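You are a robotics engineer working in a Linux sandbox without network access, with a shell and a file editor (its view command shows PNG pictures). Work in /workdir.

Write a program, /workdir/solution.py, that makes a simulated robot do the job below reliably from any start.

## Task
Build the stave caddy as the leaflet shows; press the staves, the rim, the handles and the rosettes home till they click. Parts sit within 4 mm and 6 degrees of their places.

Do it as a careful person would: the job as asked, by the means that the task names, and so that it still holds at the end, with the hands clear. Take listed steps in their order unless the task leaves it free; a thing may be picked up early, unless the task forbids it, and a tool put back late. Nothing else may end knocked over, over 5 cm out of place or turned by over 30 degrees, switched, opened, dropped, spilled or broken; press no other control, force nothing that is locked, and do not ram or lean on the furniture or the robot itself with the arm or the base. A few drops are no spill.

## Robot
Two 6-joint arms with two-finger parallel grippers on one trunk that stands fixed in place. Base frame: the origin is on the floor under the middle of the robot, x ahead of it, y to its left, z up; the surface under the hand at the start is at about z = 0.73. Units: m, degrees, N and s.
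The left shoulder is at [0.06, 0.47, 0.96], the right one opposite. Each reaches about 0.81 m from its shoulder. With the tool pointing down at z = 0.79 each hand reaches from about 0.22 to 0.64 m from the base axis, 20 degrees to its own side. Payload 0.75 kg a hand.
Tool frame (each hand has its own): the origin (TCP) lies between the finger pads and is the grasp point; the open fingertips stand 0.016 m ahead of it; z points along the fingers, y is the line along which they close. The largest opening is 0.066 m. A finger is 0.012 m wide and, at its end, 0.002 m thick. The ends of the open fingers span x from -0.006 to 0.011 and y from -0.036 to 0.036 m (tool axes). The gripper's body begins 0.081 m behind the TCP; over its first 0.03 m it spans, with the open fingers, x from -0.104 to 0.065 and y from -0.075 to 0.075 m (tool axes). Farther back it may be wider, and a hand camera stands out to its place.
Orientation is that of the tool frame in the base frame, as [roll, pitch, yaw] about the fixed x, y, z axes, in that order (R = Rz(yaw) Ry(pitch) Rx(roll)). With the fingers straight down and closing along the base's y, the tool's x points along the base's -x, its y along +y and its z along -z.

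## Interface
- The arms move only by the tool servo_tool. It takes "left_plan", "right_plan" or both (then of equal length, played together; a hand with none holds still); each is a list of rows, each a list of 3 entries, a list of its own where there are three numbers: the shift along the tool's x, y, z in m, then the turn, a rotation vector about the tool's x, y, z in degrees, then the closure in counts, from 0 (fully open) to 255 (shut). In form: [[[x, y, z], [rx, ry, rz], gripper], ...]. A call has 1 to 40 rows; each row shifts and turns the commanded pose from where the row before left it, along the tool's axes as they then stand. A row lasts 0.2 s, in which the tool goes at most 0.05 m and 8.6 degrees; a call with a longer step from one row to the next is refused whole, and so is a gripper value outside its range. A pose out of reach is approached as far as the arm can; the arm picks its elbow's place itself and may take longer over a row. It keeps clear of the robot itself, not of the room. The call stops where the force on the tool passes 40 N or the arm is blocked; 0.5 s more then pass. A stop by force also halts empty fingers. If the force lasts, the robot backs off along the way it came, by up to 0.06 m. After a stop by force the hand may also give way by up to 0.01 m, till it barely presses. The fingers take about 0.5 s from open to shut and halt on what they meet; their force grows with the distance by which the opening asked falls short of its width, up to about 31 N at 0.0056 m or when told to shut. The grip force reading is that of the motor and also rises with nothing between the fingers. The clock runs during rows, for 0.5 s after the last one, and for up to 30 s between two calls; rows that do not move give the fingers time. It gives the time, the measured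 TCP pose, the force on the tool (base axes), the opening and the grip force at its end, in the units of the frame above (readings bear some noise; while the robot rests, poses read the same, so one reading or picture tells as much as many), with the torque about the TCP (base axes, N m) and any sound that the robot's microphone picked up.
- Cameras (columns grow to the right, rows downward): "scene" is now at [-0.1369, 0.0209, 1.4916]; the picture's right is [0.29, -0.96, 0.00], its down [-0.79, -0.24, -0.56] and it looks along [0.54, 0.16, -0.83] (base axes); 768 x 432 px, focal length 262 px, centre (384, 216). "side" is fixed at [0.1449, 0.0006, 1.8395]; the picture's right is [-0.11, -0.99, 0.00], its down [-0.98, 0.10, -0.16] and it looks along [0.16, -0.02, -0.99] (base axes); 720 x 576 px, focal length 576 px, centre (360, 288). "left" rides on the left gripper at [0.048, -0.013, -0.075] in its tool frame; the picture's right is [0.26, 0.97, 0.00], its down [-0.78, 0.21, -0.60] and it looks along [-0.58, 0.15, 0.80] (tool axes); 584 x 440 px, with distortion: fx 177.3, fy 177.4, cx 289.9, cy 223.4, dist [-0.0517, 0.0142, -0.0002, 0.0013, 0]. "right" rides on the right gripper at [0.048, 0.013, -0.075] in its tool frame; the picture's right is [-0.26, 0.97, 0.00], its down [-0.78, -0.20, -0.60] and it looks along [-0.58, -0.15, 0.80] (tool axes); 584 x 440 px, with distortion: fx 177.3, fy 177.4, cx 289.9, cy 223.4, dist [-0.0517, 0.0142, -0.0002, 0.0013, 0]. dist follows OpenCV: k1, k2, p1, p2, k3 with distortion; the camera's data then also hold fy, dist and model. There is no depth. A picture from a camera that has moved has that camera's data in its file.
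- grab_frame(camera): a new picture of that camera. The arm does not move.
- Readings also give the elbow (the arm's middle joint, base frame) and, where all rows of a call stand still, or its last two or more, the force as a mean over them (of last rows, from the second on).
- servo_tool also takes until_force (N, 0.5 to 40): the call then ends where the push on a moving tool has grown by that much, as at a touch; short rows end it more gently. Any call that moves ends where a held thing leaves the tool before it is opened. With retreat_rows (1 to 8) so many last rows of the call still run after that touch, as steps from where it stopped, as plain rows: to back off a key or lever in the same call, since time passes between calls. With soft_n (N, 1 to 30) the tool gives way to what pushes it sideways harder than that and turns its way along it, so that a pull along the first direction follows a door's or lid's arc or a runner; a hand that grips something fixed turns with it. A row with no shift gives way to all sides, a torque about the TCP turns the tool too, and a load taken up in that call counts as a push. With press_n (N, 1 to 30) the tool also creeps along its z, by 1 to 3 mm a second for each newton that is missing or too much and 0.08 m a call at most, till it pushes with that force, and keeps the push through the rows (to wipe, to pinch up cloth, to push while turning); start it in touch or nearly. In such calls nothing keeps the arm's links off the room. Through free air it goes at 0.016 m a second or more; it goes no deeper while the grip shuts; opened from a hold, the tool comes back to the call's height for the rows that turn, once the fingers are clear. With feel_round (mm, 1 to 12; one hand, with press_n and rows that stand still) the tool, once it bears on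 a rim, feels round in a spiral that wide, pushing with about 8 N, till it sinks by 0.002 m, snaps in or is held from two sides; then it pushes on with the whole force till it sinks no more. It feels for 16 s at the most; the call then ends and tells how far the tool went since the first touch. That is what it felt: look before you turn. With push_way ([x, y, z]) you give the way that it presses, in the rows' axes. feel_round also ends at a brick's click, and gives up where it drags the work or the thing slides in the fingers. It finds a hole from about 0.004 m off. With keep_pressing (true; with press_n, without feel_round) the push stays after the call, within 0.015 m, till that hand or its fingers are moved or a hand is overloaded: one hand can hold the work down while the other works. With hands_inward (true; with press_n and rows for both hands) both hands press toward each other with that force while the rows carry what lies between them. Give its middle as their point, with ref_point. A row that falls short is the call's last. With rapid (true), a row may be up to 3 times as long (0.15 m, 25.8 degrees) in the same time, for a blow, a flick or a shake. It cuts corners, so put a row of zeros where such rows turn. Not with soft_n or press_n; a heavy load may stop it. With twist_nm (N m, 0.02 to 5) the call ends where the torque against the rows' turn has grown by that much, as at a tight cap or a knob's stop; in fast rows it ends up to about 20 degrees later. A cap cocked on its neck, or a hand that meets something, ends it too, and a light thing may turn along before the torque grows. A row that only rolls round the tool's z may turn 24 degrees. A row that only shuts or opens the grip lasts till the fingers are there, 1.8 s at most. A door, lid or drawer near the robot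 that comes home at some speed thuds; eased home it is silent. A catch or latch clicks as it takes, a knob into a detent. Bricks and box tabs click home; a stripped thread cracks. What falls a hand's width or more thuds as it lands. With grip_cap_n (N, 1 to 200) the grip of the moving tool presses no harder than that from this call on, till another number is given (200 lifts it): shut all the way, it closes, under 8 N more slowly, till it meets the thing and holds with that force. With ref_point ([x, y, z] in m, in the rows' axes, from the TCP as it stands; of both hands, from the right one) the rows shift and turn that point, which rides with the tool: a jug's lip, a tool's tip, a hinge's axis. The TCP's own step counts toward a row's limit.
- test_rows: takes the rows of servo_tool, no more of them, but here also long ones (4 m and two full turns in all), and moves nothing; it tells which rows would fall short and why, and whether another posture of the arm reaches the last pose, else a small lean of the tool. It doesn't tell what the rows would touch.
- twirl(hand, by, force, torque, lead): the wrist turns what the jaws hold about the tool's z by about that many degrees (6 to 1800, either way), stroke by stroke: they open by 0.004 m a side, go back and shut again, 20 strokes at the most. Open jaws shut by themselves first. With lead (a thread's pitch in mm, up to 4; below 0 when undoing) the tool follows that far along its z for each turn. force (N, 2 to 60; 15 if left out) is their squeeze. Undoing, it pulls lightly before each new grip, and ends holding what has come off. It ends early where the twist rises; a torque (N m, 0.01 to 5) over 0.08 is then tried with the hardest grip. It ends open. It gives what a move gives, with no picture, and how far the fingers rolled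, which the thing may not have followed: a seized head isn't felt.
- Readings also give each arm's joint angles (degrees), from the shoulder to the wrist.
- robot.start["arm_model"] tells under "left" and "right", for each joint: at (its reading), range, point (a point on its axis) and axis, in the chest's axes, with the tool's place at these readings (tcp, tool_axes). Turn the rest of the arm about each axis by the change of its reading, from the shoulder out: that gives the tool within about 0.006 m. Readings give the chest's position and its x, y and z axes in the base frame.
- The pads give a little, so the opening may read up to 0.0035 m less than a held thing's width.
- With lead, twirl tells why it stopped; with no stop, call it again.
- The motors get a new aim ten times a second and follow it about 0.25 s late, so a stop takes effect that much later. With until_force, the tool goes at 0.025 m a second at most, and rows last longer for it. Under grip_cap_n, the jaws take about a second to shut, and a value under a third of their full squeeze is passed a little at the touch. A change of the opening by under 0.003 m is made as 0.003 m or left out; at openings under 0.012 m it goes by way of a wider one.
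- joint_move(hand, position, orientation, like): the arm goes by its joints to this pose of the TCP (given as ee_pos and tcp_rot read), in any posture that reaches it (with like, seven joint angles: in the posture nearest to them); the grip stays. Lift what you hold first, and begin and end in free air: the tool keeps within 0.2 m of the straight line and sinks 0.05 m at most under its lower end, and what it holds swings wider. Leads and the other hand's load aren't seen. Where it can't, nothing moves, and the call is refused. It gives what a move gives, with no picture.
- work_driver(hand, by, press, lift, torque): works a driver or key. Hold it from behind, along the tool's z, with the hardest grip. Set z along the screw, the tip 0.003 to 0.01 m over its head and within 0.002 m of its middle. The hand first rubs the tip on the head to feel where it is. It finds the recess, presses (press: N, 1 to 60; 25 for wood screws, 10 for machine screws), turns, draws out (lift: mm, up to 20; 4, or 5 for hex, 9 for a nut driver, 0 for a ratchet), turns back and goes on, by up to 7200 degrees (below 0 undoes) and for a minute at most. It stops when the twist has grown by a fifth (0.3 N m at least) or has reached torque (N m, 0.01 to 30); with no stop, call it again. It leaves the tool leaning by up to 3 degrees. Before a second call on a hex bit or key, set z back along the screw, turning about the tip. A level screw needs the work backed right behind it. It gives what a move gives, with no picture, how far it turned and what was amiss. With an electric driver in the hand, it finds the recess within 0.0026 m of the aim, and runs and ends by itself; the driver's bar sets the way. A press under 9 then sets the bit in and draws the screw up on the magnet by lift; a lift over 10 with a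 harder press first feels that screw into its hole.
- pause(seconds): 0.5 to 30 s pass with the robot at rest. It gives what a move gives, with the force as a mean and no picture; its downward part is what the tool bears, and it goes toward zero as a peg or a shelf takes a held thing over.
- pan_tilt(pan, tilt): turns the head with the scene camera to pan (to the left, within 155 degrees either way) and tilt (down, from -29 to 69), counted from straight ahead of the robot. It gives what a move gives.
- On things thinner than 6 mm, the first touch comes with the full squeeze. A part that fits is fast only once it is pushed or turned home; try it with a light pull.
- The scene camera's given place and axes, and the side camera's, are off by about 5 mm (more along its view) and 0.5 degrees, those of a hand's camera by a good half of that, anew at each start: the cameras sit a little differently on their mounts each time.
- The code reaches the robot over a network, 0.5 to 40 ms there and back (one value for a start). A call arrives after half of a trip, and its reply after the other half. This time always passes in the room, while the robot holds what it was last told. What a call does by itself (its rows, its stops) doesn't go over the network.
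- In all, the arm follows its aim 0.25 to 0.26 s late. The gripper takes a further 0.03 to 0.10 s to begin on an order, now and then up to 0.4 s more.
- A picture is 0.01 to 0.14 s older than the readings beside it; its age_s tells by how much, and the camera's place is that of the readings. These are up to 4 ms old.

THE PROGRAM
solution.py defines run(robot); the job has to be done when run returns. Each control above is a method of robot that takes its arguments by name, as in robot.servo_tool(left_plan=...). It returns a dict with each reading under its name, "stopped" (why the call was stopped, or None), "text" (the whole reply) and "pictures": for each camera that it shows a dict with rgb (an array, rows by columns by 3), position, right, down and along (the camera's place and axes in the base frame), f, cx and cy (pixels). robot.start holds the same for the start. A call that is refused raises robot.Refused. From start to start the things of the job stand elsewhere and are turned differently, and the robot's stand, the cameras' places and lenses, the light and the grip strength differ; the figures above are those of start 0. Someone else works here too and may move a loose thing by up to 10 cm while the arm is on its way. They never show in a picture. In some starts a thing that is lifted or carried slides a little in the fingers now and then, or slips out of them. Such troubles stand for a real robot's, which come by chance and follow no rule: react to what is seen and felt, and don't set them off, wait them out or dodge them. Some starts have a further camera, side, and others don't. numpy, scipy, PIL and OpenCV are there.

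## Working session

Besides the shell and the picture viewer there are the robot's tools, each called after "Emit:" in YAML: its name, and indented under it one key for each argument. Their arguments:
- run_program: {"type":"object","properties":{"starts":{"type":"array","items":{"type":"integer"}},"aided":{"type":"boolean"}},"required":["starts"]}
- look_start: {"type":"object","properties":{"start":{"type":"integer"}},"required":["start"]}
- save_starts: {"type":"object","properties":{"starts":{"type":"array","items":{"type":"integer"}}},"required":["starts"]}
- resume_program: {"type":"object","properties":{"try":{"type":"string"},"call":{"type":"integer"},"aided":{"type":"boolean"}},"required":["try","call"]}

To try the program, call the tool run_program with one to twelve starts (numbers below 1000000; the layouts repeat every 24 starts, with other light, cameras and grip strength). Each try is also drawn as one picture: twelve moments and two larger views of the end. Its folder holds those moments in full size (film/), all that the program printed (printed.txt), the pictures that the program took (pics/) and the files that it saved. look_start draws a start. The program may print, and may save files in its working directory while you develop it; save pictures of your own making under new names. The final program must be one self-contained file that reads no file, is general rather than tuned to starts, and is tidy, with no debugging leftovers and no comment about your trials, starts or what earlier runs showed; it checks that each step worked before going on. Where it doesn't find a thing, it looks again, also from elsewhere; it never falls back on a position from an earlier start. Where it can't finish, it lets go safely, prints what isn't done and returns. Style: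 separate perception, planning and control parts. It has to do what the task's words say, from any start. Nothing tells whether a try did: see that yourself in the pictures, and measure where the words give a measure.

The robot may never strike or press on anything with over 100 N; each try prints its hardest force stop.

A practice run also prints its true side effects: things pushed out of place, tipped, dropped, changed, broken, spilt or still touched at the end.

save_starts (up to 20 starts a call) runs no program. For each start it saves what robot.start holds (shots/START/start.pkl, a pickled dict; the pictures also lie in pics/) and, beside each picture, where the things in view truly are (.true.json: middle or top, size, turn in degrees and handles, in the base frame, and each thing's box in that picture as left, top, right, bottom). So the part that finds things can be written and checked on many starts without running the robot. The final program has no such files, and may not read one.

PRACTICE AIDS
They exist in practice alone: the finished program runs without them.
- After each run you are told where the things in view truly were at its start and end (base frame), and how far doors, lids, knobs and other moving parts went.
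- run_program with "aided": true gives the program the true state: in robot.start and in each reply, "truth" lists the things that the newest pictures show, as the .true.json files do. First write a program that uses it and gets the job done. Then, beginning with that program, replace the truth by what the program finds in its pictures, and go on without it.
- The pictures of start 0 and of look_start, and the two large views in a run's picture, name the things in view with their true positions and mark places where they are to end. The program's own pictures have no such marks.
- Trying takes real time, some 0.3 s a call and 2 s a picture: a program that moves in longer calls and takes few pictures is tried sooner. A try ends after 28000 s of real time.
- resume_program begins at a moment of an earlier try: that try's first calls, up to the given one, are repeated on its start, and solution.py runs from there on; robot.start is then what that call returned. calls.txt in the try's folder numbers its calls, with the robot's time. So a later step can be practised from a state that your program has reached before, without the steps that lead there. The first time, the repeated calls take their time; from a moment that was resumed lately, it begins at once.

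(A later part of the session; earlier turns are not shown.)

```bash
cd /workdir/dev; cat src/70_job.py src/90_run.py devlog.py e20.py
```

```text
# ======================================================================================
# The job: what is known of the table, and finding things on it
# ======================================================================================

# Distance, turn, lean and side lean of the views in which an arm learns its offsets.
LEARNING_VIEWS = [(0.22, 0, 0, 0), (0.21, -45, 10, 0), (0.21, 0, 10, -22), (0.21, 45, 10, 0), (0.21, 0, 10, 22),
                  (0.24, 0, 35, 0), (0.28, 20, 0, 0)]
PLATE_HEIGHTS = {"base": BASE_TOP, "rim": TRAY + RIM_THICKNESS}
MIDDLE_SPOTS = [(0.44, 0.0), (0.32, 0.0), (0.55, 0.0), (0.44, 0.12), (0.44, -0.12)]
LEFT_SPOTS = [(0.43, 0.28), (0.33, 0.22), (0.53, 0.2), (0.56, 0.38), (0.33, 0.4), (0.25, 0.28), (0.45, 0.48), (0.62, 0.28)]
RIGHT_SPOTS = [(0.33, -0.22), (0.25, -0.25), (0.43, -0.25), (0.33, -0.4), (0.45, -0.42), (0.23, -0.42), (0.33, -0.1),
               (0.55, -0.3), (0.55, -0.48), (0.33, -0.58)]


class Scout:
    """Looks for the parts with the hands' cameras and remembers where they are."""

    def __init__(self, robot):
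        self.left, self.right = Arm(robot, "left"), Arm(robot, "right")
        self.records, self.outlines, self.table_views = [], {}, []
        self.places, self.rosettes = {}, []
        self.looks, self.layers, self.rimmed, self.handles = 0, 0, False, []
        self.floor, self.on_rim = SAFE_HEIGHT, []
        self.standing = np.zeros(len(STAVE_HOLES), bool)
        self.racked = np.ones(len(RACK_PLACES), bool)

    def home(self, arm):
        return pose((0.33, -0.36 * arm.chain.side, 1.0), hand_down(20 * arm.chain.side))

    def park(self, arm):
        if gap(arm.target, self.home(arm))[0] > 0.02:
            arm.travel(self.home(arm), 0.94)

    def look_at(self, arm, target, *how):
        """Pictures the target; None if the arm cannot get such a view."""
        floor = self.crossing(arm)
        tool = viewpoint(arm.chain, np.asarray(target, float), *how, floor=floor)
        if tool is None:
            return None
        arm.travel(tool, floor)
        return arm.past_load(arm.look())

    def crossing(self, arm):
        """The height at which a hand, with what it holds, clears all that is on the table."""
        return max(self.floor, self.floor - FINGERTIP - 5 * MM + arm.overhang())

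    def sweep(self, arm, spots):
        """Overviews of these spots of the table, one after the other."""
        for (x, y), turn in zip(spots, itertools.cycle((0, -30, 25))):
            view = self.look_at(arm, (x, y, TRAY), 0.3, turn)
            if view is not None:
                yield view, (x, y)

    def near(self, arm, place, spots):
        """Views of a place: two close ones, then overviews about it and of other spots."""
        for _ in range(2):
            self.looks += 1
            turn = (0, 30, -30)[self.looks % 3]
            view = self.look_at(arm, place - (0, 0.12 * arm.chain.side * arm.holds, 0), 0.22, turn)
            if view is not None:
                yield view, place[:2]
        around = [place[:2] + shift for shift in ((0, 0), (0.08, 0), (0, 0.1), (0, -0.1))]
        yield from self.sweep(arm, around + spots)

    def learn(self, arm, name, spots, views):
        """Finds a plate and pictures it from several sides, for the arm's calibration."""
        z, taken = PLATE_HEIGHTS[name], []
        for view, _ in self.sweep(arm, spots):
            taken.append(view)
            sighting = sight_plates(view, z).get(name)
            if sighting:
                break
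        else:
            raise Trouble("the %s is not to be seen" % name)
        self.records.append((arm.chain, name, z, sighting))
        for how in views:
            view = self.look_at(arm, sighting.plate[:3, 3], *how)
            if view is not None:
                taken.append(view)
                found = sight_plates(view, z).get(name)
                if found:
                    sighting = found
                    self.records.append((arm.chain, name, z, found))
        if arm.chain not in self.outlines:
            arm.chain.mount_error, self.outlines[arm.chain] = sight_fingers(arm.chain, taken)
        plates = calibrate(self.records, self.outlines)
        for (_, kind, height, _), plate in zip(self.records, plates):
            self.places[kind] = levelled(plate, height)
        self.table_views += [(arm.chain, view) for view in taken]
        for chain, view in self.table_views:
            view.camera = chain.true_pose(view.joints) @ chain.mount()

    def get_ready(self):
        """Calibrates both arms on the base and the rim, and finds the stave rack."""
        for arm in (self.left, self.right):
            arm.jump(self.home(arm))
        self.learn(self.left, "base", MIDDLE_SPOTS, LEARNING_VIEWS)
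        self.park(self.left)
        self.learn(self.right, "base", [self.places["base"][:2, 3]] + MIDDLE_SPOTS, LEARNING_VIEWS)
        self.learn(self.right, "rim", RIGHT_SPOTS, LEARNING_VIEWS[:4])
        self.seek_rack()
        for _, view in self.table_views[-4:]:
            self.note_rosettes(view)

    def seek_rack(self):
        """Finds the stave rack, starting behind the rim."""
        for spot in [self.places["rim"][:2, 3] + (0.2, -0.07), (0.5, -0.3), (0.6, -0.3), (0.5, -0.4), (0.5, -0.2)]:
            views = [self.look_at(self.right, (*spot, 0.78), 0.24, turn, 15) for turn in (-25, 25)]
            views = [view for view in views if view is not None]
            if views:
                rack, scores = find_rack(views, spot)
                note("rack", rack[:2, 3], scores)
                if np.median(scores) > 0.15:
                    self.places["rack"] = rack
                    self.note_rosettes(views[0])
                    return
        raise Trouble("the staves are not to be seen")

    def note_rosettes(self, view):
        """Notes the rosettes that a view shows on or about the right tray, and returns them."""
        seen = find_rosettes(view, apply(self.places["rack"], TRAY_MIDDLE), 0.26, TRAY)
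        self.rosettes = seen + [old for old in self.rosettes if all(gap(old, new)[0] > 0.02 for new in seen)]
        return seen

    def layer_height(self, more=0):
        return BASE_TOP + (self.layers + more) * BAND_HEIGHT

    def rim_seat(self, above=0.0):
        return levelled(self.places["base"], STAVE_TOP + above)

    def caddy_guesses(self, view):
        """Poses at which the view may show the base, beginning with the known one."""
        known = self.places["base"]
        yield known
        if self.rimmed:
            yield from rim_guesses(view, known[:2, 3], 0.22, STAVE_TOP)
        yield from find_pads(view, known[:2, 3], 0.2, BASE_TOP)
        if self.layers:
            yield from band_guesses(view, known[:2, 3], 0.25, self.layer_height(-1))
        sighting = sight_plates(view, BASE_TOP, least=7).get("base")
        if sighting:
            yield sighting.plate

    def spot_caddy(self, view):
        """Notes the base's pose if the view shows it; returns whether it does."""
        known, fits = self.places["base"], []
        for guess in self.caddy_guesses(view):
            guess = turned_like(levelled(guess, BASE_TOP), known)
            if self.rimmed:
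                rim = levelled(guess, STAVE_TOP)
                hidden = view.behind([apply(rim, body) for body in self.on_rim])
                fits.append((*fit_rim(hidden, rim, (5, 5, 1.5, 0.3, 0.3, 3)), None))
            else:
                fits.append(fit_caddy(view, guess, self.standing, self.layers))
            if fits[-1][1] > 0.7:
                break
        place, backing, each = max(fits, key=lambda fit: fit[1])
        note("caddy", (place - known)[:3, 3] / MM, wrap(yaw_of(place) - yaw_of(known)), [f[1] for f in fits], each)
        if backing > 0.5:
            self.places["base"], self.marks = levelled(place, BASE_TOP), each
        return backing > 0.5

    def seek_caddy(self, arm):
        """Finds the base where it was, or else near by; returns the view that shows it."""
        middle = self.places["base"][:3, 3] + 0.06 * self.rimmed * UP
        for view, _ in self.near(arm, middle, MIDDLE_SPOTS):
            if self.spot_caddy(view):
                return view
        raise Trouble("the base is not to be seen")

    def seek_pad(self):
        """Finds the pad in two views that agree, and notes the rosettes that they show."""
        arm = self.right
        start = self.places["pad"] if "pad" in self.places else self.places["rack"] @ flat_pose(-0.2, -0.09, 0, 0)
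        for view, spot in self.near(arm, start[:3, 3], RIGHT_SPOTS + MIDDLE_SPOTS):
            for pad in find_pads(view, spot, 0.25, TRAY, ANY_LEVEL):
                second = self.look_at(arm, pad[:3, 3], 0.19, -25)
                for again in find_pads(second, pad[:2, 3], 0.1, pad[2, 3], ANY_LEVEL) if second else []:
                    if np.linalg.norm((again - pad)[:2, 3]) < 0.012:
                        self.places["pad"] = fit_pad([view, second], again, ANY_LEVEL)[0]
                        self.note_rosettes(view)
                        return self.places["pad"]
        raise Trouble("the pad is not to be seen")

    def seek_band(self, colour):
        """Finds a band in two views that agree, and notes the other bands that they show."""
        arm = self.left
        start = self.places[colour][:3, 3] if colour in self.places else np.array([*LEFT_SPOTS[0], TRAY])
        for view, spot in self.near(arm, start, LEFT_SPOTS + MIDDLE_SPOTS):
            found = find_bands(view, spot, 0.28, TRAY)
            self.places.update(found)
            if colour in found:
                band = found[colour]
                second = self.look_at(arm, band[:3, 3], 0.22, -25)
                again = find_bands(second, band[:2, 3], 0.28, band[2, 3]) if second else {}
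                self.places.update(again)
                if colour in again and np.linalg.norm((again[colour] - band)[:2, 3]) < 0.012:
                    self.places[colour] = fit_band([view, second], again[colour], (8, 8, 8, 0.1, 0.1, 8))[0]
                    return self.places[colour]
        raise Trouble("the %s band is not to be seen" % colour)

    def seek_rim(self):
        for view, _ in self.near(self.right, self.places["rim"][:3, 3], RIGHT_SPOTS + MIDDLE_SPOTS):
            sighting = sight_plates(view, PLATE_HEIGHTS["rim"]).get("rim")
            if sighting:
                self.places["rim"] = levelled(sighting.plate, sighting.plate[2, 3])
                return self.places["rim"]
        raise Trouble("the rim is not to be seen")

    def seek_handle(self):
        """Finds a handle in its rack."""
        slots = [self.places["rack"] @ slot for slot in HANDLE_SLOTS]
        for view, _ in self.near(self.right, (self.places["rack"] @ HANDLE_RACK)[:3, 3], []):
            self.note_rosettes(view)
            for slot in slots:
                note("handle?", handle_shows(view, slot))
                if handle_shows(view, slot) > 0.5:
                    return slot
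        raise Trouble("no handle is to be seen")

    def seek_rosette(self):
        """Finds a loose rosette in two views that agree."""
        arm = self.right
        start = self.rosettes[0][:3, 3] if self.rosettes else apply(self.places["rack"], TRAY_MIDDLE)
        for view, _ in self.near(arm, start, RIGHT_SPOTS + MIDDLE_SPOTS):
            for rosette in self.note_rosettes(view):
                second = self.look_at(arm, rosette[:3, 3], 0.2, -30, 15)
                for again in find_rosettes(second, rosette[:2, 3], 0.04, TRAY) if second else []:
                    place, backing = fit_rosette([view, second], again, (4, 4, 6))
                    note("rosette", place[:3, 3] / MM, backing)
                    if backing > 0.45 and place[2, 3] < TRAY + 0.025:
                        self.rosettes = [other for other in self.rosettes if gap(other, place)[0] > 0.025]
                        return place
        raise Trouble("no rosette is to be seen")

    def band_blocks(self):
        """The bands that wait for their turn."""
        return [Block(self.places[colour], np.add(BAND_HALF, BAND_WALL / 2), TRAY + BAND_HEIGHT, BAND_CORNER, BAND_WALL)
                for colour in list(BANDS)[self.layers + 1:] if colour in self.places]

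    def tray_blocks(self, without=None):
        """What stands on the right tray, but for the stave in one slot."""
        rack = self.places["rack"]
        blocks = [Block(rack, (0.035, 0.112), TRAY + RACK_HEIGHT), Block(rack @ ROSETTE_RACK, (0.012, 0.045), TRAY + 0.014),
                  Block(rack @ HANDLE_RACK, (0.047, 0.039), TRAY + (0.013 if len(self.handles) == 2 else 0.055))]
        blocks += [post(apply(rack, RACK_PLACES[slot]), STAVE_RADIUS, TRAY + STAVE_LENGTH)
                   for slot in np.flatnonzero(self.racked) if slot != without]
        return blocks + [post(rosette[:3, 3], ROSETTE_RADIUS, rosette[2, 3] + HEART_TOP) for rosette in self.rosettes]

    def caddy_blocks(self):
        """The caddy with its rim, and its handles."""
        rim = self.rim_seat()
        return [Block(rim, (0.072, 0.056), STAVE_TOP - 0.008)] + [Block(rim @ seat, (0.04, 0.005), STAVE_TOP + HANDLE_TOP)
                                                                  for seat in self.handles]

    def stave_blocks(self):
        return [post(hole, STAVE_RADIUS, STAVE_TOP) for hole in apply(self.places["base"], STAVE_HOLES[self.standing])]


def run(robot):
    job = Job(robot)
    steps = [("finding the kit", job.get_ready), ("bringing the base within reach", job.centre_base), ("the pad", job.lay_pad),
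             ("the staves", job.set_staves), ("the bands", job.slip_on_bands), ("the rim", job.fit_on_rim),
             ("the handles", job.fit_on_handles), ("the rosettes", job.fit_on_rosettes)]
    for done, (name, step) in enumerate(steps):
        try:
            step()
        except (Trouble, robot.Refused) as trouble:
            print("Stopped, as %s. Not done: %s." % (trouble, ", ".join(name for name, _ in steps[done:])))
            break
    else:
        print("The caddy is built.")
    job.withdraw()

# ---------------- development harness (not part of the final program) ----------------
import pickle, time, os, traceback
np.set_printoptions(suppress=True, linewidth=200, precision=2)
LOG = open("log.txt", "w")
REC = dict(calls=[], views=[], notes=[])
def log(*a):
    print("[%d]" % Spy.n, *a, file=LOG); LOG.flush()
class Spy:
    n = 0
    truth = {}
    def __init__(self, robot):
        self.r = robot; self.start = robot.start; self.Refused = robot.Refused
        Spy.truth = robot.start.get("truth"); Spy.last_truth = Spy.truth
    def __getattr__(self, name):
        def call(**kw):
            r = getattr(self.r, name)(**kw); Spy.n += 1
            if r.get("truth") and name == "grab_frame": Spy.last_truth = r["truth"]
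            REC["calls"].append((Spy.n, name, {k: v for k, v in kw.items() if not k.endswith("_plan")}, {k: v for k, v in r.items() if k not in ("pictures",)}))
            extra = [l for l in r.get("text", "").split("\n") if l and not l.startswith(("left_", "right_", "time_s", "chest", "head pan", "right joints", "left joints"))]
            if name != "grab_frame" and extra: log("   >>", " | ".join(extra)[:300])
            return r
        return call
_look, _send = Arm.look, Arm.send
def look(self, *a, **k):
    v = _look(self, *a, **k); v.n = Spy.n; v.truth = Spy.last_truth
    REC["views"].append(dict(n=Spy.n, hand=self.name, joints=v.joints, width=v.width, camera=v.camera, offsets=self.chain.offsets.copy(), mount=self.chain.mount_error.copy(), truth=Spy.last_truth))
    return v
def send(self, aims, *a, **k):
    try: _send(self, aims, *a, **k)
    finally: REC["notes"].append(("send", Spy.n, self.name, np.array(aims), self.aim.copy(), self.joints.copy(), self.goal.copy(), self.trail.copy(), self.trails.copy(), None, self.force.copy(), self.width))
Arm.look, Arm.send = look, send
def save_rec(): pickle.dump(REC, open("rec.pkl", "wb"))
def things(name, truth=None): return [t for t in (truth or Spy.last_truth or []) if name in t["name"]]

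def checkpoint(job, tag):
    log("checkpoint", tag)
    if tag != "ready": job = copy.copy(job); job.table_views = []; job.records = []; job.outlines = {}
    class P(pickle.Pickler):
        def persistent_id(self, o): return "robot" if isinstance(o, Spy) else None
        def reducer_override(self, o):
            if isinstance(o, View): return (View.__new__, (View,), {k: ({} if k == "cache" else v.astype(np.uint8) if k in ("rgb", "free") else v) for k, v in o.__dict__.items()})
            return NotImplemented
    import sys, types
    m = sys.modules.setdefault(__name__, types.ModuleType(__name__)); m.__dict__.update({k: v for k, v in globals().items() if isinstance(v, type)})
    with open("ck_%d.pkl" % Spy.n, "wb") as f: P(f).dump(job)
def restore(robot, path):
    class U(pickle.Unpickler):
        def persistent_load(self, i): return robot
        def find_class(self, m, n): return globals()[n] if n in globals() and isinstance(globals()[n], type) and not m.startswith(("numpy", "scipy")) else super().find_class(m, n)
    Spy.n = int(path.split("_")[-1][:-4])
    job = U(open(path, "rb")).load()
    for _, v in getattr(job, "table_views", []): v.rgb, v.free = v.rgb.astype(np.float32), v.free.astype(np.float32)
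    fresh = Job(robot)
    for o, f in ((job, fresh), (job.left, fresh.left), (job.right, fresh.right)):
        for k, v in f.__dict__.items(): o.__dict__.setdefault(k, v)
    return job

def state(a, tag=""):
    T = a.tool; r = a.reply
    log(tag, "p", T[:3, 3] * 1000, "err", (T - a.target)[:3, 3] * 1000, "F", a.force, "w", round(a.width * 1000, 1), "side", a.side_push[:2])
def observe(arm, c, d=0.2, z=0.83):
    out = bearing(c - arm.chain.shoulder)
    for lean in range(70, 0, -3):
        T = pose(np.array([c[0], c[1], z]) - d * heading(out), hand_down(out, lean))
        if arm.chain.margin(T) > 0: break
    log("observer lean", lean)
    arm.move(shifted(T, [0, 0, 0.05]), T)
def guarded(f):
    def run(robot):
        robot = Spy(robot)
        try: f(robot)
        except Exception:
            log(traceback.format_exc()); print(traceback.format_exc()[-120:])
        finally: save_rec()
    return run
def note(*w): log(*[round(float(x), 3) if isinstance(x, (float, np.floating)) else np.array(x) if isinstance(x, list) else x for x in w])
_sits = Job.band_sits
def band_sits(self, arm):
    r = _sits(self, arm)
    for turn, lean in ((0, 35), (40, 25)):
        self.look_at(arm, self.places["base"][:3, 3] + 0.04 * UP, 0.2, turn, lean)
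    on = [t for t in things("band") if np.linalg.norm(t["centre"][:2] - self.places["base"][:2, 3]) < 0.04]
    good = len(on) == self.layers + 1 and all(t["tilt"] < 4 for t in on) and max(t["centre"][2] for t in on) < self.layer_height(1)
    log("TRUTH", r, good, [(t["centre"], t["yaw"], t["tilt"]) for t in on])
    if not good and len(on) > self.layers: checkpoint(self, "hung"); raise RuntimeError("hung")
    return good
Job.band_sits = band_sits
_back = Job.back_off
def back_off(self, arm):
    _back(self, arm); checkpoint(self, "trouble")
Job.back_off = back_off
_lay = Job.lay_pad
def lay_pad(self): checkpoint(self, "centred"); _lay(self); checkpoint(self, "pad")
Job.lay_pad = lay_pad
_rim = Job.fit_on_rim
def fit_on_rim(self): _rim(self); checkpoint(self, "rim")
Job.fit_on_rim = fit_on_rim
TRIES = 4
run = guarded(run)
```

```bash
cd /workdir/dev; cat src/80_steps.py
```

```text
# ======================================================================================
# The job: its steps
# ======================================================================================

TCP = np.zeros(3)
TRIES = 6
TRIAL_SHIFTS = [(0, 0), (-2, 0), (2, 0), (0, 2), (0, -2), (-4, 0), (4, 0)]


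class Job(Scout):
    def persist(self, arm, take, put, sits):
        """Takes a part and puts it in its place, again and again until it sits there."""
        for self.tries in range(TRIES):
            try:
                if not arm.holds:
                    take(arm)
                put(arm)
            except Trouble as trouble:
                note("TROUBLE", trouble)
                self.back_off(arm)
            if not arm.holds and sits(arm):
                return
        raise Trouble("it does not come to sit right")

    def back_off(self, arm):
        """Takes the hand straight up, with empty fingers a little apart."""
        arm.relax()
        if not arm.holds:
            arm.grip(min(arm.width + 8 * MM, OPEN))
        arm.rise(max(self.crossing(arm) - arm.target[2, 3], 0), stride=0.02)

    def feel_in(self, arm, tool, point, depth):
        """Pushes the load into its hole from a pose at the mouth, until it has sunk by depth;
        where it will not go, tries round about. Returns the pose from which it went in."""
        mouth = apply(tool, point)
        outward = unit((mouth - arm.chain.shoulder) * [1, 1, 0])
        for ahead, aside in TRIAL_SHIFTS:
            aim = shifted(tool, (ahead * outward + aside * np.cross(UP, outward)) * MM)
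            arm.settle(shifted(aim, 4 * MM * UP), point, within=0.6 * MM)
            before = arm.at(point) - apply(aim, point)
            arm.move(shifted(aim, -3 * MM * UP), stride=0.003, free=False)
            middle = arm.at(point) - mouth
            clicked = arm.press(aim, point, 6, mouth[2] - depth)
            note("try", ahead, aside, before / MM, middle / MM, (arm.at(point) - mouth) / MM, arm.force)
            if clicked or arm.at(point)[2] < mouth[2] - depth:
                return aim
        raise Trouble("it does not find its hole")

    def push_home(self, arm, tool, point, depth, opening):
        """Feels the load into its holes, from a pose at their mouths, presses it home and lets go."""
        clicks = arm.clicks
        tool = self.feel_in(arm, tool, point, depth)
        self.clicked = arm.clicks > clicks or arm.press(tool, point, 16, apply(tool, point)[2] - 0.018)
        arm.grip(opening)

    def tap_home(self, arm, point, place, blocks, give):
        """Sets the shut fingertips on a point, draws it over its place and presses.

        Returns whether it clicked, and whether it bore the fingertips to the end.
        """
        tool, tip = tapping_pose(arm.chain, point, blocks)
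        arm.travel(shifted(tool, 6 * MM * UP), max(tool[2, 3] + 0.02, arm.target[2, 3]), 0)
        arm.settle(shifted(tool, 4 * MM * UP), tip, within=MM)
        arm.move(shifted(tool, -3 * MM * UP), stride=0.003, free=False)
        arm.bear(tool, tip, 5)
        clicked = arm.press(shifted(tool, place - point), tip, 31, point[2] - give)
        bore = arm.at(tip)[2] > point[2] - give
        arm.rise(0.025)
        return clicked, bore

    # The base

    def centre_base(self):
        """Hauls the base to where both arms reach it well."""
        arm = self.left
        self.park(self.right)
        spot, far = work_spot(*sight_room([view for _, view in self.table_views], self.places["base"]), self.places["base"])
        note("spot", spot[:2, 3], far[:2, 3])
        for _ in range(8):
            self.seek_caddy(arm)
            base = self.places["base"]
            turn = wrap(yaw_of(spot) - yaw_of(base), 180)
            way, detour = (np.linalg.norm((end - base)[:2, 3]) for end in (spot, far))
            note("base", base[:2, 3], yaw_of(base))
            if way < 0.015 and abs(turn) < 18:
                break
            end, way = (far, detour) if abs(turn) > 20 + way / 0.0015 and way < detour else (spot, way)
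            limit = 10 + way / 0.0015
            try:
                self.haul(arm, base, flat_pose(*end[:3, 3], yaw_of(base) + np.clip(turn, -limit, limit)))
            except Trouble as trouble:
                note("TROUBLE", trouble)
            arm.relax()
            arm.rise(0.04)
            arm.closure = 0
        self.park(arm)

    def haul(self, arm, start, end):
        grip, width, easy = plan_haul(arm.chain, start, end)
        note("haul", width, easy, tilt_of(grip))
        corner = lowest_corner(30)
        arm.travel(shifted(start @ grip, 6 * MM * UP), 0.85, width)
        arm.settle(shifted(start @ grip, 6 * MM * UP), corner, within=1.2 * MM)
        arm.move(shifted(start @ grip, -3 * MM * UP), stride=0.004, free=False)
        arm.bear(start @ grip, corner, 8)
        depth = arm.at(corner)[2]
        note("depth", (depth - BASE_TOP) / MM)
        if depth < BASE_TOP - 0.011:
            raise Trouble("the fingertips have missed the base")
        distance, angle = gap(start, end)
        count = int(max(distance / 0.018, angle / 8)) + 1
        for share in np.r_[np.arange(1, count + 1) / count, 1]:
            arm.bear(blend(start, end, share) @ grip, corner, 8)
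            self.places["base"] = levelled(arm.tool @ inverse(grip), BASE_TOP)
            if arm.at(corner)[2] > depth + 3.5 * MM:
                raise Trouble("the fingertips have come out of the holes")

    # The pad

    def lay_pad(self):
        self.seek_caddy(self.right)
        self.persist(self.right, self.take_pad, self.put_pad, self.pad_sits)

    def take_pad(self, arm):
        pad = self.seek_pad()
        blocks = self.tray_blocks() + [Block(self.places["rim"], BASE_HALF, self.places["rim"][2, 3])]
        easy, grip, pad, _ = best_transfer(arm.chain, pad_grips(), OPEN, (either_way(pad), blocks, 0.06),
                                           (either_way(self.places["base"]), [], 0.06))
        note("pad grip", pad[:3, 3] / MM, easy, 180 - tilt_of(grip), grip[:3, 3] / MM)
        arm.travel(shifted(pad @ grip, 0.045 * UP), SAFE_HEIGHT, OPEN)
        pads = find_pads(arm.look(), pad[:2, 3], 0.08, pad[2, 3])
        if not pads or gap(turned_like(pads[0], pad), pad)[0] > 0.015:
            raise Trouble("the pad is no longer where it was")
        pad = turned_like(pads[0], pad)
        arm.move(shifted(pad @ grip, 0.018 * UP))
        arm.settle(shifted(pad @ grip, 0.018 * UP))
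        arm.move(pad @ grip, stride=0.008)
        held = inverse(pad) @ arm.tool
        arm.grip(0.052)
        note("pad width", arm.width, (held - grip)[:3, 3] / MM)
        if not arm.holds:
            raise Trouble("the pad is not in the fingers")
        arm.load, arm.load_bodies = inverse(shifted(grip, (held - grip)[:3, 3] * [1, 0, 1])), [PAD_BODY]
        arm.taken_at = pad @ grip
        arm.rise(0.02)

    def put_pad(self, arm):
        base = self.places["base"]
        self.seek_caddy(arm)
        if gap(base, self.places["base"])[0] > 6 * MM:
            base = self.places["base"]
        tool = easiest(arm.chain, [place @ inverse(arm.load) for place in either_way(base)], arm.width)
        arm.travel(shifted(tool, 5 * MM * UP), BASE_TOP + 0.06)
        arm.settle(shifted(tool, 5 * MM * UP))
        arm.move(shifted(tool, -0.5 * MM * UP), stride=0.003, free=False)
        arm.grip(OPEN)
        arm.rise(0.03)

    def pad_sits(self, arm):
        view, base = self.seek_caddy(arm), self.places["base"]
        for pad in find_pads(view, base[:2, 3], 0.15, BASE_TOP)[:1]:
            self.places["pad"] = pad
            distance, angle = gap(turned_like(pad, base), base)
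            note("pad on base", distance / MM, angle)
            return max(distance / MM, angle) < 2 + 0.25 * self.tries
        return False

    # The staves

    def set_staves(self):
        arm = self.right
        while not self.standing.all():
            holes = apply(self.places["base"], STAVE_HOLES)
            self.hole = np.where(self.standing, 0, np.linalg.norm(holes - arm.chain.shoulder, axis=1)).argmax()
            self.clicked = False
            self.persist(arm, self.take_stave, self.put_stave, self.stave_sits)
            checkpoint(self, "stave")

    def stave_top(self):
        return apply(self.places["base"], STAVE_HOLES[self.hole] + (STAVE_TOP - BASE_TOP) * UP)

    def take_stave(self, arm):
        if not self.racked.any():
            raise Trouble("no stave is left")
        slot = np.flatnonzero(self.racked)[0]
        foot = apply(self.places["rack"], RACK_PLACES[slot])
        blocks = self.tray_blocks(without=slot)
        easy, (pick, _) = stave_grip(arm.chain, [(foot + STAVE_LENGTH * UP, 0.026, blocks, 0.11),
                                                 (self.stave_top(), 0.02, self.stave_blocks(), 0.11)])
        note("stave", slot, "hole", self.hole, easy, 180 - tilt_of(pick))
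        arm.travel(shifted(pick, 0.035 * UP), self.floor, 0.04)
        rack, backing, each = fit_rack(arm.look(), self.places["rack"], self.racked)
        seen = apply(rack, RACK_PLACES[slot])
        note("racked", (seen - foot) / MM, backing, each[slot])
        if backing < 0.35:
            self.seek_rack()
            raise Trouble("the stave rack is no longer where it was")
        self.places["rack"], self.racked[slot] = rack, False
        self.close_on(arm, pose(seen), shifted(pick, -foot), 0.026, 0.012, [STAVE_BODY])
        arm.rise(0.025)

    def put_stave(self, arm):
        rotation = holding_pose(arm.chain, self.stave_top(), arm.load, self.stave_blocks())[:3, :3]

        def upright(foot):
            return grip_at(foot, turn_onto(rotation @ arm.load[:3, 2], UP) @ rotation, arm.load[:3, 3])

        arm.travel(upright(apply(self.places["base"], (0, 0, 0.1))), self.crossing(arm))
        view = arm.look()
        self.confirm_caddy(arm, arm.past_load(view))
        arm.travel(upright(apply(self.places["base"], (0, 0, 0.028))), arm.target[2, 3])
        close = arm.look()
        stave, backing = sight_held_stave([view, close], arm.tool, arm.tool @ arm.load)
        note("held", apply(inverse(arm.tool), stave[:3, 3]) / MM - arm.load[:3, 3] / MM, tilt_of(stave), backing)
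        if backing < 0.35:
            raise Trouble("the stave is not to be seen in the fingers")
        arm.load = inverse(arm.tool) @ stave
        self.confirm_caddy(arm, arm.past_load(close))
        hole, foot = apply(self.places["base"], STAVE_HOLES[self.hole]), arm.load[:3, 3]
        arm.move(upright(hole + 0.028 * UP), upright(hole + 0.004 * UP))
        self.push_home(arm, upright(hole), foot, 6.5 * MM, 0.02)
        arm.rise(0.035)

    def stave_sits(self, arm):
        """Whether a stave stands in the hole; one that has not clicked yet is pressed home."""
        firm = 0
        for _ in range(TRIES):
            if self.clicked or firm == 2:
                self.standing[self.hole] = True
                return True
            arm.closure = 0
            view = self.seek_caddy(arm)
            if self.marks[self.hole] > 0.85:
                return False
            _, top, backing = sight_loose_stave(view, self.stave_top() - (STAVE_LENGTH - MM) * UP)
            note("in hole?", (top - self.stave_top()) / MM, backing, self.marks[self.hole])
            self.clicked, bore = self.tap_home(arm, top, self.stave_top(), self.stave_blocks(), 6 * MM)
            firm += bore
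            note("tapped", self.clicked, bore)
        raise Trouble("a stave cannot be pressed home")

    # The bands

    def slip_on_bands(self):
        self.park(self.right)
        while self.layers < len(BANDS):
            self.colour = list(BANDS)[self.layers]
            self.persist(self.left, self.take_band, self.put_band, self.band_sits)
            self.layers += 1
            checkpoint(self, "band")
        self.park(self.left)

    def band_places(self, depth):
        """The poses of a band whose underside is so far below the staves' tops."""
        return either_way(levelled(self.places["base"], STAVE_TOP - depth))

    def take_band(self, arm):
        band = self.seek_band(self.colour)
        easy, grip, band, _ = best_transfer(arm.chain, band_grips(), 0.022, (either_way(band), self.band_blocks(), 0.1),
                                            (self.band_places(0.006), self.stave_blocks(), 0.04))
        note("band grip", band[:3, 3] / MM, tilt_of(band), easy, 180 - tilt_of(grip), grip[:3, 3] / MM)
        arm.travel(shifted(band @ grip, 0.07 * UP), SAFE_HEIGHT, 0.04)
        seen, backing = fit_band([arm.look().shrunk(2)], band, (6, 6, 2, 0.3, 0.3, 3))
        note("band again", (seen - band)[:3, 3] / MM, backing)
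        if backing < 0.4:
            raise Trouble("the band is no longer where it was")
        self.close_on(arm, seen, grip, 0.022, 0.016, BAND_BODY, 4)
        self.lift_clear(arm)

    def close_on(self, arm, part, grip, width, depth, bodies, newtons=200):
        """Comes down on a part by this depth, with the fingers so far apart, and grips it."""
        tool = part @ grip
        arm.closure = closure_for(width)
        arm.move(shifted(tool, depth * UP), stride=0.02)
        arm.settle(shifted(tool, depth * UP), within=1.2 * MM, tries=3)
        arm.move(tool, stride=0.008)
        miss = apply(inverse(tool), arm.at(TCP))
        arm.grip(0, newtons)
        note("closed", arm.width, miss / MM)
        if not arm.holds:
            raise Trouble("it is not in the fingers")
        arm.load, arm.load_bodies, arm.taken_at = inverse(grip @ pose(miss * [1, 0, 1])), bodies, tool

    def put_back(self, arm):
        """Sets the load down where it was taken."""
        above = shifted(arm.taken_at, (max(PLATFORM_EDGE + 0.1 - arm.taken_at[0, 3], 0), 0, 0.04))
        arm.travel(above, self.crossing(arm))
        arm.move(shifted(arm.taken_at, 0.02 * UP), shifted(arm.taken_at, MM * UP), stride=0.008, free=False)
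        arm.grip(min(arm.width + 0.016, OPEN))
        arm.rise(0.04)

    def lift_clear(self, arm):
        """Lifts the load off the tray and, where the robot's platform stands out over it, draws it forward."""
        arm.rise(0.03)
        nearest = apply(arm.tool @ arm.load, np.vstack(arm.load_bodies))[:, 0].min()
        if nearest < PLATFORM_EDGE + 0.015:
            arm.move(shifted(arm.target, (PLATFORM_EDGE + 0.02 - nearest, 0, 0)), stride=0.015)

    def hover(self, arm, places, blocks=()):
        """Holds the load at the easiest of these poses and takes a picture."""
        tool = easiest(arm.chain, [place @ inverse(arm.load) for place in places], arm.width, blocks, 0.02)
        arm.travel(tool, max(tool[2, 3], self.crossing(arm)))
        return arm.look()

    def confirm_caddy(self, arm, view):
        if not self.spot_caddy(view):
            self.seek_caddy(arm)
            raise Trouble("the base is no longer where it was")

    def put_band(self, arm):
        """A grip squashes a band. So its gripped wall is set on the staves and the fingers are only loosened:
        the band springs back, tips level in them, and can be drawn over the staves."""
        view = self.hover(arm, self.band_places(-0.022))
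        load, squashed, backing = sight_held_band(view, arm.tool, arm.load)
        if backing < 0.45:
            self.put_back(arm)
            raise Trouble("the band is not to be seen in the fingers")
        self.confirm_caddy(arm, view.behind([apply(arm.tool @ squashed, bar) for bar in BAND_BODY]))
        band = min(self.band_places(0), key=lambda place: gap(place, arm.tool @ load)[1])

        def wall_at(out, up):
            return band @ pose((0, out, up), spin(0, -9)) @ pose((0, -BAND_HALF[1], 0)) @ inverse(load)

        arm.move(wall_at(0.039, 0.008))
        arm.settle(wall_at(0.039, 0.006), within=0.8 * MM)
        arm.move(wall_at(0.039, -0.001), stride=0.004, free=False)
        note("set", apply(inverse(wall_at(0.039, 0)), arm.at(TCP)) / MM)
        arm.grip(arm.width + 3.2 * MM)
        arm.move(wall_at(0.0475, 0), wall_at(0.0475, -0.004), stride=0.003, free=False)
        arm.grip(0.015)
        arm.rise(0.05)

    def band_sits(self, arm):
        arm.closure = 0
        view = self.seek_caddy(arm)
        place = levelled(self.places["base"], self.layer_height())
        band, backing = fit_band([view], place, (2, 2, 5, 3, 3, 2))
        colour, share = band_colour(view, band)
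        note("band on", (band - place)[:3, 3] / MM, tilt_of(band), backing, colour, share)
        return backing > 0.45 and colour == self.colour and share > 0.55 and gap(band, place)[0] < 6 * MM and tilt_of(band) < 5
```

```bash
cd /workdir/dev; cat src/82_top.py src/60_plan.py
```

```text
    # The rim

    def fit_on_rim(self):
        self.clicked = False
        self.persist(self.right, self.take_rim, self.put_rim, self.rim_sits)
        self.rimmed = True

    def take_rim(self, arm):
        rim = self.seek_rim()
        easy, grip, rim, _ = best_transfer(arm.chain, rim_grips(), 0.04, (either_way(rim), self.tray_blocks(), 0.1),
                                           (either_way(self.rim_seat()), [], 0.05))
        note("rim grip", rim[:3, 3] / MM, easy, 180 - tilt_of(grip), grip[:3, 3] / MM)
        arm.travel(shifted(rim @ grip, 0.05 * UP), self.floor, 0.05)
        seen, backing = fit_rim(arm.look(), rim, (6, 6, 3, 1, 1, 3))
        note("rim again", (seen - rim)[:3, 3] / MM, tilt_of(seen), backing)
        if backing < 0.5:
            raise Trouble("the rim is no longer where it was")
        self.close_on(arm, seen, grip, 0.04, 0.014, RIM_BODY)
        self.lift_clear(arm)

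    def put_rim(self, arm):
        hand = inverse(arm.load)
        aside = pose((-0.04 * np.sign(hand[0, 0]), -0.085 * np.sign(hand[1, 3]), 0))
        seat = easiest(arm.chain, [seat @ hand for seat in either_way(self.rim_seat())], arm.width) @ arm.load
        view = self.hover(arm, [shifted(seat, 0.04 * UP) @ aside])
        load, backing = fit_load(view, arm.tool, arm.load, rim_outline)
        if backing < 0.5:
            self.put_back(arm)
            raise Trouble("the rim is not to be seen in the fingers")
        arm.load = load
        self.confirm_caddy(arm, arm.past_load(view))
        tool = turned_like(self.rim_seat(RIM_THICKNESS), seat) @ inverse(load)
        arm.move(shifted(tool, 0.025 * UP), shifted(tool, 0.005 * UP))
        self.push_home(arm, tool, load[:3, 3], 5 * MM, 0.036)
        arm.rise(0.035)

    def rim_sits(self, arm):
        """Whether the rim is on the staves; if it has not clicked yet, both fingertips press it home."""
        for _ in range(3):
            arm.closure = 0
            view = self.look_at(arm, self.rim_seat()[:3, 3], 0.16)
            guesses = [self.rim_seat(), self.rim_seat(6 * MM)] + rim_guesses(view, self.rim_seat()[:2, 3], 0.2, STAVE_TOP)
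            rim, backing = max((fit_rim(view, guess, (4, 4, 4, 2, 2, 2)) for guess in guesses), key=lambda fit: fit[1])
            note("rim on", (rim - self.rim_seat())[:3, 3] / MM, tilt_of(rim), backing, self.clicked)
            if backing < 0.6 or rim[2, 3] > STAVE_TOP + 9 * MM or tilt_of(rim) > 5:
                return False
            self.places["base"] = turned_like(levelled(rim, BASE_TOP), self.places["base"])
            if self.clicked:
                return True
            plans = [(grip_at(rim[:3, 3], rim[:3, :3] @ hand_down(yaw, lean), lowest_corner(lean)), lean)
                     for yaw in (0, 180) for lean in range(-24, 41, 8)]
            tool, lean = max(plans, key=lambda plan: ease(arm.chain, plan[0], OPEN, lift=0.03) - abs(plan[1]) / 100)
            arm.travel(shifted(tool, 8 * MM * UP), self.floor, OPEN)
            arm.settle(shifted(tool, 6 * MM * UP), lowest_corner(lean), within=MM)
            arm.move(shifted(tool, -2 * MM * UP), stride=0.003, free=False)
            self.clicked = arm.press(tool, lowest_corner(lean), 31, STAVE_TOP - 6 * MM)
            arm.rise(0.03)
        return self.clicked

    # The handles

    def fit_on_handles(self):
        for self.seat in sorted(HANDLE_SEATS, key=lambda seat: -(self.rim_seat() @ seat)[0, 3]):
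            self.clicked = False
            self.persist(self.right, self.take_handle, self.put_handle, self.handle_sits)
            self.handles.append(self.seat)
            self.on_rim.append(apply(self.seat, HANDLE_BODY))
            checkpoint(self, "handle")

    def take_handle(self, arm):
        handle = self.seek_handle()
        easy, grip, handle, _ = best_transfer(arm.chain, handle_grips(), 0.03, (either_way(handle), [], 0.06),
                                              (either_way(self.rim_seat() @ self.seat), [], 0.06))
        note("handle grip", easy, 180 - tilt_of(grip))
        arm.travel(shifted(handle @ grip, 0.055 * UP), self.floor, 0.03)
        self.close_on(arm, handle, grip, 0.03, 0.045, [HANDLE_BODY])
        arm.rise(0.025)

    def put_handle(self, arm):
        self.floor = TOP_HEIGHT
        view = self.hover(arm, either_way(self.rim_seat(0.06) @ self.seat))
        self.confirm_caddy(arm, arm.past_load(view))
        hovering = arm.tool @ arm.load
        arm.move(turned_like(self.rim_seat(0.06) @ self.seat, hovering) @ inverse(arm.load))
        arm.move(turned_like(self.rim_seat(0.02) @ self.seat, hovering) @ inverse(arm.load))
        close = arm.look()
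        self.spot_caddy(arm.past_load(close))
        arm.load = sight_held_handle([view, close], arm.tool, arm.load)
        tool = turned_like(self.rim_seat(HANDLE_PEG) @ self.seat, hovering) @ inverse(arm.load)
        self.push_home(arm, tool, arm.load[:3, 3], 5 * MM, 0.026)
        arm.rise(0.055)

    def handle_sits(self, arm):
        """Whether a handle stands in its holes; one that has not clicked yet is pressed home."""
        for _ in range(3):
            arm.closure = 0
            view = self.seek_caddy(arm)
            seat = self.rim_seat() @ self.seat
            shares = [handle_shows(view, shifted(seat, above * UP)) for above in (0, 5 * MM)]
            note("handle on", shares, self.clicked)
            if self.clicked or max(shares) < 0.4:
                break
            top = apply(seat, (HANDLE_TOP + 4 * MM) * UP)
            self.clicked, _ = self.tap_home(arm, top, top, self.caddy_blocks(), 9 * MM)
        return self.clicked

    # The rosettes

    def fit_on_rosettes(self):
        for self.hole in ROSETTE_HOLES:
            self.clicked = False
            self.persist(self.right, self.take_rosette, self.put_rosette, self.rosette_sits)
            self.on_rim.append(ROSETTE_BODY + self.hole - ROSETTE_PIN * UP)
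            checkpoint(self, "rosette")

    def rosette_place(self, above):
        """The pose of a rosette whose pin ends so far above the mouth of its hole."""
        return self.rim_seat(above) @ pose(self.hole)

    def take_rosette(self, arm):
        rosette = self.seek_rosette()
        easy, grip, rosette, _ = best_transfer(arm.chain, rosette_grips(), 0.042,
                                               (any_way(rosette), self.tray_blocks() + self.caddy_blocks(), 0.06),
                                               (any_way(self.rosette_place(-ROSETTE_PIN)), self.caddy_blocks(), 0.06))
        note("rosette grip", easy, 180 - tilt_of(grip))
        arm.travel(shifted(rosette @ grip, 0.035 * UP), self.floor, 0.05)
        seen = find_rosettes(arm.look(), rosette[:2, 3], 0.035, rosette[2, 3])
        note("rosette again", [(s - rosette)[:3, 3] / MM for s in seen])
        if not seen or gap(seen[0], rosette)[0] > 0.012:
            raise Trouble("the rosette is no longer where it was")
        self.close_on(arm, pose(seen[0][:3, 3], rosette[:3, :3]), grip, 0.042, 0.014, [ROSETTE_BODY])
        arm.rise(0.03)

    def put_rosette(self, arm):
        tools = [place @ inverse(arm.load) for place in any_way(self.rosette_place(-ROSETTE_PIN))]
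        rotation = easiest(arm.chain, tools, 0.04, self.caddy_blocks())[:3, :3]

        def held_at(above):
            return grip_at(self.rosette_place(above)[:3, 3], rotation, arm.load[:3, 3])

        arm.travel(held_at(0.05), self.crossing(arm))
        self.confirm_caddy(arm, arm.past_load(arm.look()))
        arm.move(held_at(0.05), held_at(0.012))
        view = arm.look()
        self.spot_caddy(arm.past_load(view))
        arm.load, _ = sight_held_rosette(view, arm.tool, arm.load)
        self.push_home(arm, held_at(0), arm.load[:3, 3], 4.5 * MM, 0.04)
        arm.rise(0.03)

    def rosette_sits(self, arm):
        """Whether a rosette is in its hole; one that has not clicked yet is pressed home."""
        for _ in range(3):
            arm.closure = 0
            view = self.seek_caddy(arm)
            seat = self.rosette_place(-ROSETTE_PIN)
            seen = find_rosettes(view, seat[:2, 3], 0.03, seat[2, 3])
            note("rosette on", [(s - seat)[:3, 3] / MM for s in seen], self.clicked)
            if self.clicked or not seen:
                break
            top = apply(seat, (HEART_TOP + 3 * MM) * UP)
            self.clicked, _ = self.tap_home(arm, top, top, self.caddy_blocks(), 9 * MM)
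        return self.clicked

    def withdraw(self):
        """Sets down what is still held and takes both hands clear."""
        for arm, step in itertools.product((self.left, self.right), (self.back_off, self.put_back, self.park)):
            if step != self.put_back or arm.holds:
                with contextlib.suppress(Trouble, arm.robot.Refused):
                    step(arm)


# ======================================================================================
# Planning
# ======================================================================================

SAFE_HEIGHT, TOP_HEIGHT = 0.875, 0.91
FINGERTIP = 16.6 * MM
# Cross-sections of a finger: z, the span of x, and the span of y from its inner face (mm).
FINGER_SECTIONS = np.array([(16.6, -6, 6, 0, 2), (5, -7, 10, 0, 7), (-10, -12, 14, 2, 14), (-26, -18, 18, 4, 22),
                            (-45, -25, 27, 6, 30), (-65, -30, 27, 6, 42)])
# The gripper's rail, its camera and what stands out behind: spans of x, y and z (mm).
BODY_BOXES = [((-30, 30), (-75, 75), (-111, -81)), ((0, 68), (-36, 36), (-120, -72)),
              ((-104, 0), (-36, 36), (-120, -81)), ((-45, 45), (-45, 45), (-220, -120))]


@functools.lru_cache(None)
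def hand_points(width):
    """Points on the surface of a hand with this opening, in the tool frame."""
    points = []
    for z in np.r_[np.linspace(16.6, -14, 9), -20, -26, -35, -45, -55, -65]:
        x0, x1, y0, y1 = (np.interp(-z, -FINGER_SECTIONS[:, 0], column) for column in FINGER_SECTIONS.T[1:])
        ring = [(x0, y0), (x0, (y0 + y1) / 2), (0.5 * x0, y1), (0, y1), (0.5 * x1, y1), (x1, (y0 + y1) / 2), (x1, y0), (0, y0)]
        points += [(x, side * (y + width / MM / 2), z) for x, y in ring for side in (-1, 1)]
    for box in BODY_BOXES:
        points += itertools.product(*(np.linspace(low, high, int((high - low) / 16) + 2) for low, high in box))
    return np.array(points) * MM


class Block:
    """Something to keep clear of: an upright prism with rounded corners, hollow if it has a wall."""

    def __init__(self, place, half, top, radius=0.0, wall=None):
        self.inward, self.half, self.top, self.radius, self.wall = inverse(place), half, top, radius, wall

    def distance(self, points):
        local = apply(self.inward, points)
        aside = box_distance(local[..., 0], local[..., 1], *self.half, self.radius)
        if self.wall:
            aside = np.abs(aside + self.wall / 2) - self.wall / 2
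        above = points[..., 2] - self.top
        return np.hypot(np.maximum(aside, 0), np.maximum(above, 0)) + np.minimum(np.maximum(aside, above), 0)


def post(point, radius, top):
    return Block(pose(point), (radius, radius), top, radius)


PLATFORM_EDGE = 0.183
PLATFORM = Block(pose(), (PLATFORM_EDGE, 0.7), 0.845)


def clearance(tool, width, blocks):
    points = apply(tool, hand_points(width))
    return min(block.distance(points).min() for block in [PLATFORM, *blocks])


def ease(chain, tool, width, blocks=(), lift=0.0):
    """How well a pose suits the arm, also when lifted: up to 1 with reach and room to spare, below 0 without."""
    reach = min(chain.margin(tool), chain.margin(shifted(tool, lift * UP)), 10) / 10
    if reach < -1:
        return reach - 10
    room = min(clearance(tool, width, blocks) / (6 * MM), 1)
    return 0.8 * min(reach, room) + 0.1 * (reach + room)


def best_transfer(chain, grips, width, starts, ends):
    """The easiest way to take a part from one place to another.

    grips are tool poses in the part's frame, each with a price. starts and ends each hold the part's
    poses that are as good as one another, the blocks there and the lift needed.
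    Returns the ease, the grip and the part's poses at the start and at the end.
    """
    plans = []
    for grip, price in grips:
        chosen = [max(((ease(chain, place @ grip, width, blocks, lift) - 0.05 * twist(chain, place @ grip), place)
                       for place in places), key=lambda choice: choice[0]) for places, blocks, lift in (starts, ends)]
        eases = [choice[0] for choice in chosen]
        plans.append((0.8 * min(eases) + 0.1 * sum(eases) - price, grip, chosen[0][1], chosen[1][1]))
    return max(plans, key=lambda plan: plan[0])


def twist(chain, tool):
    """How far the wrist is rolled, in quarter turns."""
    return np.abs(chain.solve(tool)[[3, 5]]).sum() / 90


def either_way(place):
    return [place, place @ flat_pose(0, 0, 0, 180)]


def any_way(place):
    return [place @ flat_pose(0, 0, 0, yaw) for yaw in range(0, 360, 10)]


def grip_at(place, rotation, point):
    """The tool pose with this rotation that has a point of the tool at a place."""
    return pose(place - rotation @ point, rotation)


def lowest_corner(lean):
    """The fingertips' lowest point in a hand that leans."""
    return np.array([6 * MM * np.clip(lean / 3, -1, 1), 0, FINGERTIP])


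def viewpoint(chain, target, distance, turn=0.0, lean=0.0, side=0.0, floor=SAFE_HEIGHT):
    """A tool pose from which the camera has the target in its clear view; None if there is none."""
    out = bearing(target - chain.shoulder)
    for back, extra in itertools.product((0, 0.03, 0.06, 0.1), sorted(range(-32, 60, 4), key=lambda e: abs(e - 1))):
        rotation = from_rotvec(side * heading(out)) @ hand_down(out + turn, lean + extra, out)
        eye = target - (distance + back) * rotation @ unit([-0.1, 0, 1])
        tool = pose(eye - rotation @ chain.mount()[:3, 3], rotation)
        if tool[2, 3] > floor and eye[0] > 0.2 and chain.margin(tool) > 3:
            return tool
    return None


def work_spot(points, room, base):
    """Where both arms reach the base best, and a spot farther out for turning it on the way."""
    labels, _ = ndimage.label(room > 0.04)
    own = labels == labels.ravel()[np.linalg.norm((points - base[:3, 3])[..., :2], axis=-1).argmin()]

    def nearest(ideal, wanted):
        cost = np.linalg.norm(points[..., :2] - ideal, axis=-1) + 3 * np.maximum(wanted - room, 0) + ~own
        return flat_pose(*points.reshape(-1, 3)[cost.argmin(), :2], BASE_TOP, -10)

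    spot = nearest((0.31, -0.02), 0.072)
    return spot, nearest(spot[:2, 3] + (0.09, 0), 0.088)


def plan_haul(chain, start, end):
    """Grip, opening and ease for hauling the base by two fingertips set into two of its holes."""
    plans = []
    for (a, b), lean in itertools.product(itertools.permutations(STAVE_HOLES, 2), (41, 36, 31)):
        width = round(np.linalg.norm(b - a) - 2 * MM, 4)
        if 0.03 < width < 0.06:
            grip = grip_at((a + b) / 2, hand_down(bearing(b - a) - 90, lean), lowest_corner(lean))
            tools = [blend(start, end, share) @ grip for share in (0, 0.5, 1)]
            worst = min(ease(chain, tool, width, lift=0.03) for tool in tools)
            price = (41 - lean) / 40 + 0.3 * (width < 0.05) + 0.1 * max(twist(chain, tool) for tool in tools)
            plans.append((min(worst, 0.6) - price, grip, width, worst))
    return max(plans, key=lambda plan: plan[0])[1:]


def pad_grips():
    """Grips across the pad's width, with the fingertips just above its underside."""
    return [(grip_at(np.array([x, 0, 3]) * MM, hand_down(0, lean), lowest_corner(lean)), abs(lean) / 150 + abs(x) / 100)
            for x in (0, -12, 12, -24, 24) for lean in range(-30, 31, 6)]


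def band_grips():
    """Grips of a band's long wall that come between two staves and have its nearer end under the camera."""
    return [(grip_at(np.array([x, 48, 4.5]) * MM, hand_down(yaw, lean), lowest_corner(lean) * [0.5, 0, 1]), abs(lean) / 100)
            for x, yaw in ((-18, 0), (18, 180)) for lean in range(-32, 41, 8)]


def rim_grips():
    """Grips across a long bar of the rim, with the fingertips just above its underside."""
    return [(grip_at(np.array([0, 40.5, -9]) * MM, hand_down(yaw, lean), lowest_corner(lean)), abs(lean) / 100)
            for yaw in (0, 180) for lean in range(-32, 41, 8)]


def handle_grips():
    """Grips of a handle's faces, with the fingertips just above its underside."""
    return [(grip_at(4 * MM * UP, hand_down(0, lean), lowest_corner(lean)), abs(lean) / 100) for lean in range(-24, 33, 8)]


def rosette_grips():
    """Grips across a rosette's petals."""
    return [(grip_at((ROSETTE_PIN + 3 * MM) * UP, hand_down(0, lean), lowest_corner(lean) * [0.5, 0, 1]), abs(lean) / 100)
            for lean in range(-24, 33, 8)]


def stave_grip(chain, stations):
    """Tool poses, with one lean, for holding a stave by its top; stations hold top, opening, blocks and lift."""
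    plans = []
    for lean in range(10, 46, 5):
        chosen = []
        for top, width, blocks, lift in stations:
            tools = [(pose(top - 5 * MM * UP, hand_down(bearing(top - chain.shoulder) + turn, lean)), abs(turn) / 150)
                     for turn in range(-36, 37, 9)]
            chosen.append(max(((ease(chain, tool, width, blocks, lift) - price, tool) for tool, price in tools),
                              key=lambda choice: choice[0]))
        plans.append((min(choice[0] for choice in chosen) - abs(lean - 15) / 100, [choice[1] for choice in chosen]))
    return max(plans, key=lambda plan: plan[0])


def easiest(chain, tools, width, blocks=(), lift=0.06):
    """Of some tool poses, the one that suits the arm best."""
    return max(tools, key=lambda tool: ease(chain, tool, width, blocks, lift) - 0.15 * twist(chain, tool))


def holding_pose(chain, top, load, blocks):
    """The tool pose for holding a stave upright with its top at a place."""
    tools = [flat_pose(*top - STAVE_LENGTH * UP, yaw) @ inverse(load) for yaw in range(0, 360, 9)]
    return easiest(chain, tools, 0.02, blocks, 0.11)


def tapping_pose(chain, point, blocks):
    """The tool pose for pressing on a point with the shut fingertips, and the point of the tool that presses."""
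    out = bearing(point - chain.shoulder)
    plans = []
    for turn, lean in itertools.product(range(-60, 61, 15), range(0, 41, 8)):
        tip = lowest_corner(lean) * [0.6, 0, 1]
        tool = grip_at(point, hand_down(out + turn, lean), tip)
        easy = ease(chain, shifted(tool, 6 * MM * UP), 0.0, blocks, 0.03)
        plans.append((easy - 0.15 * twist(chain, tool) - lean / 150, tool, tip))
    return max(plans, key=lambda plan: plan[0])[1:]
```

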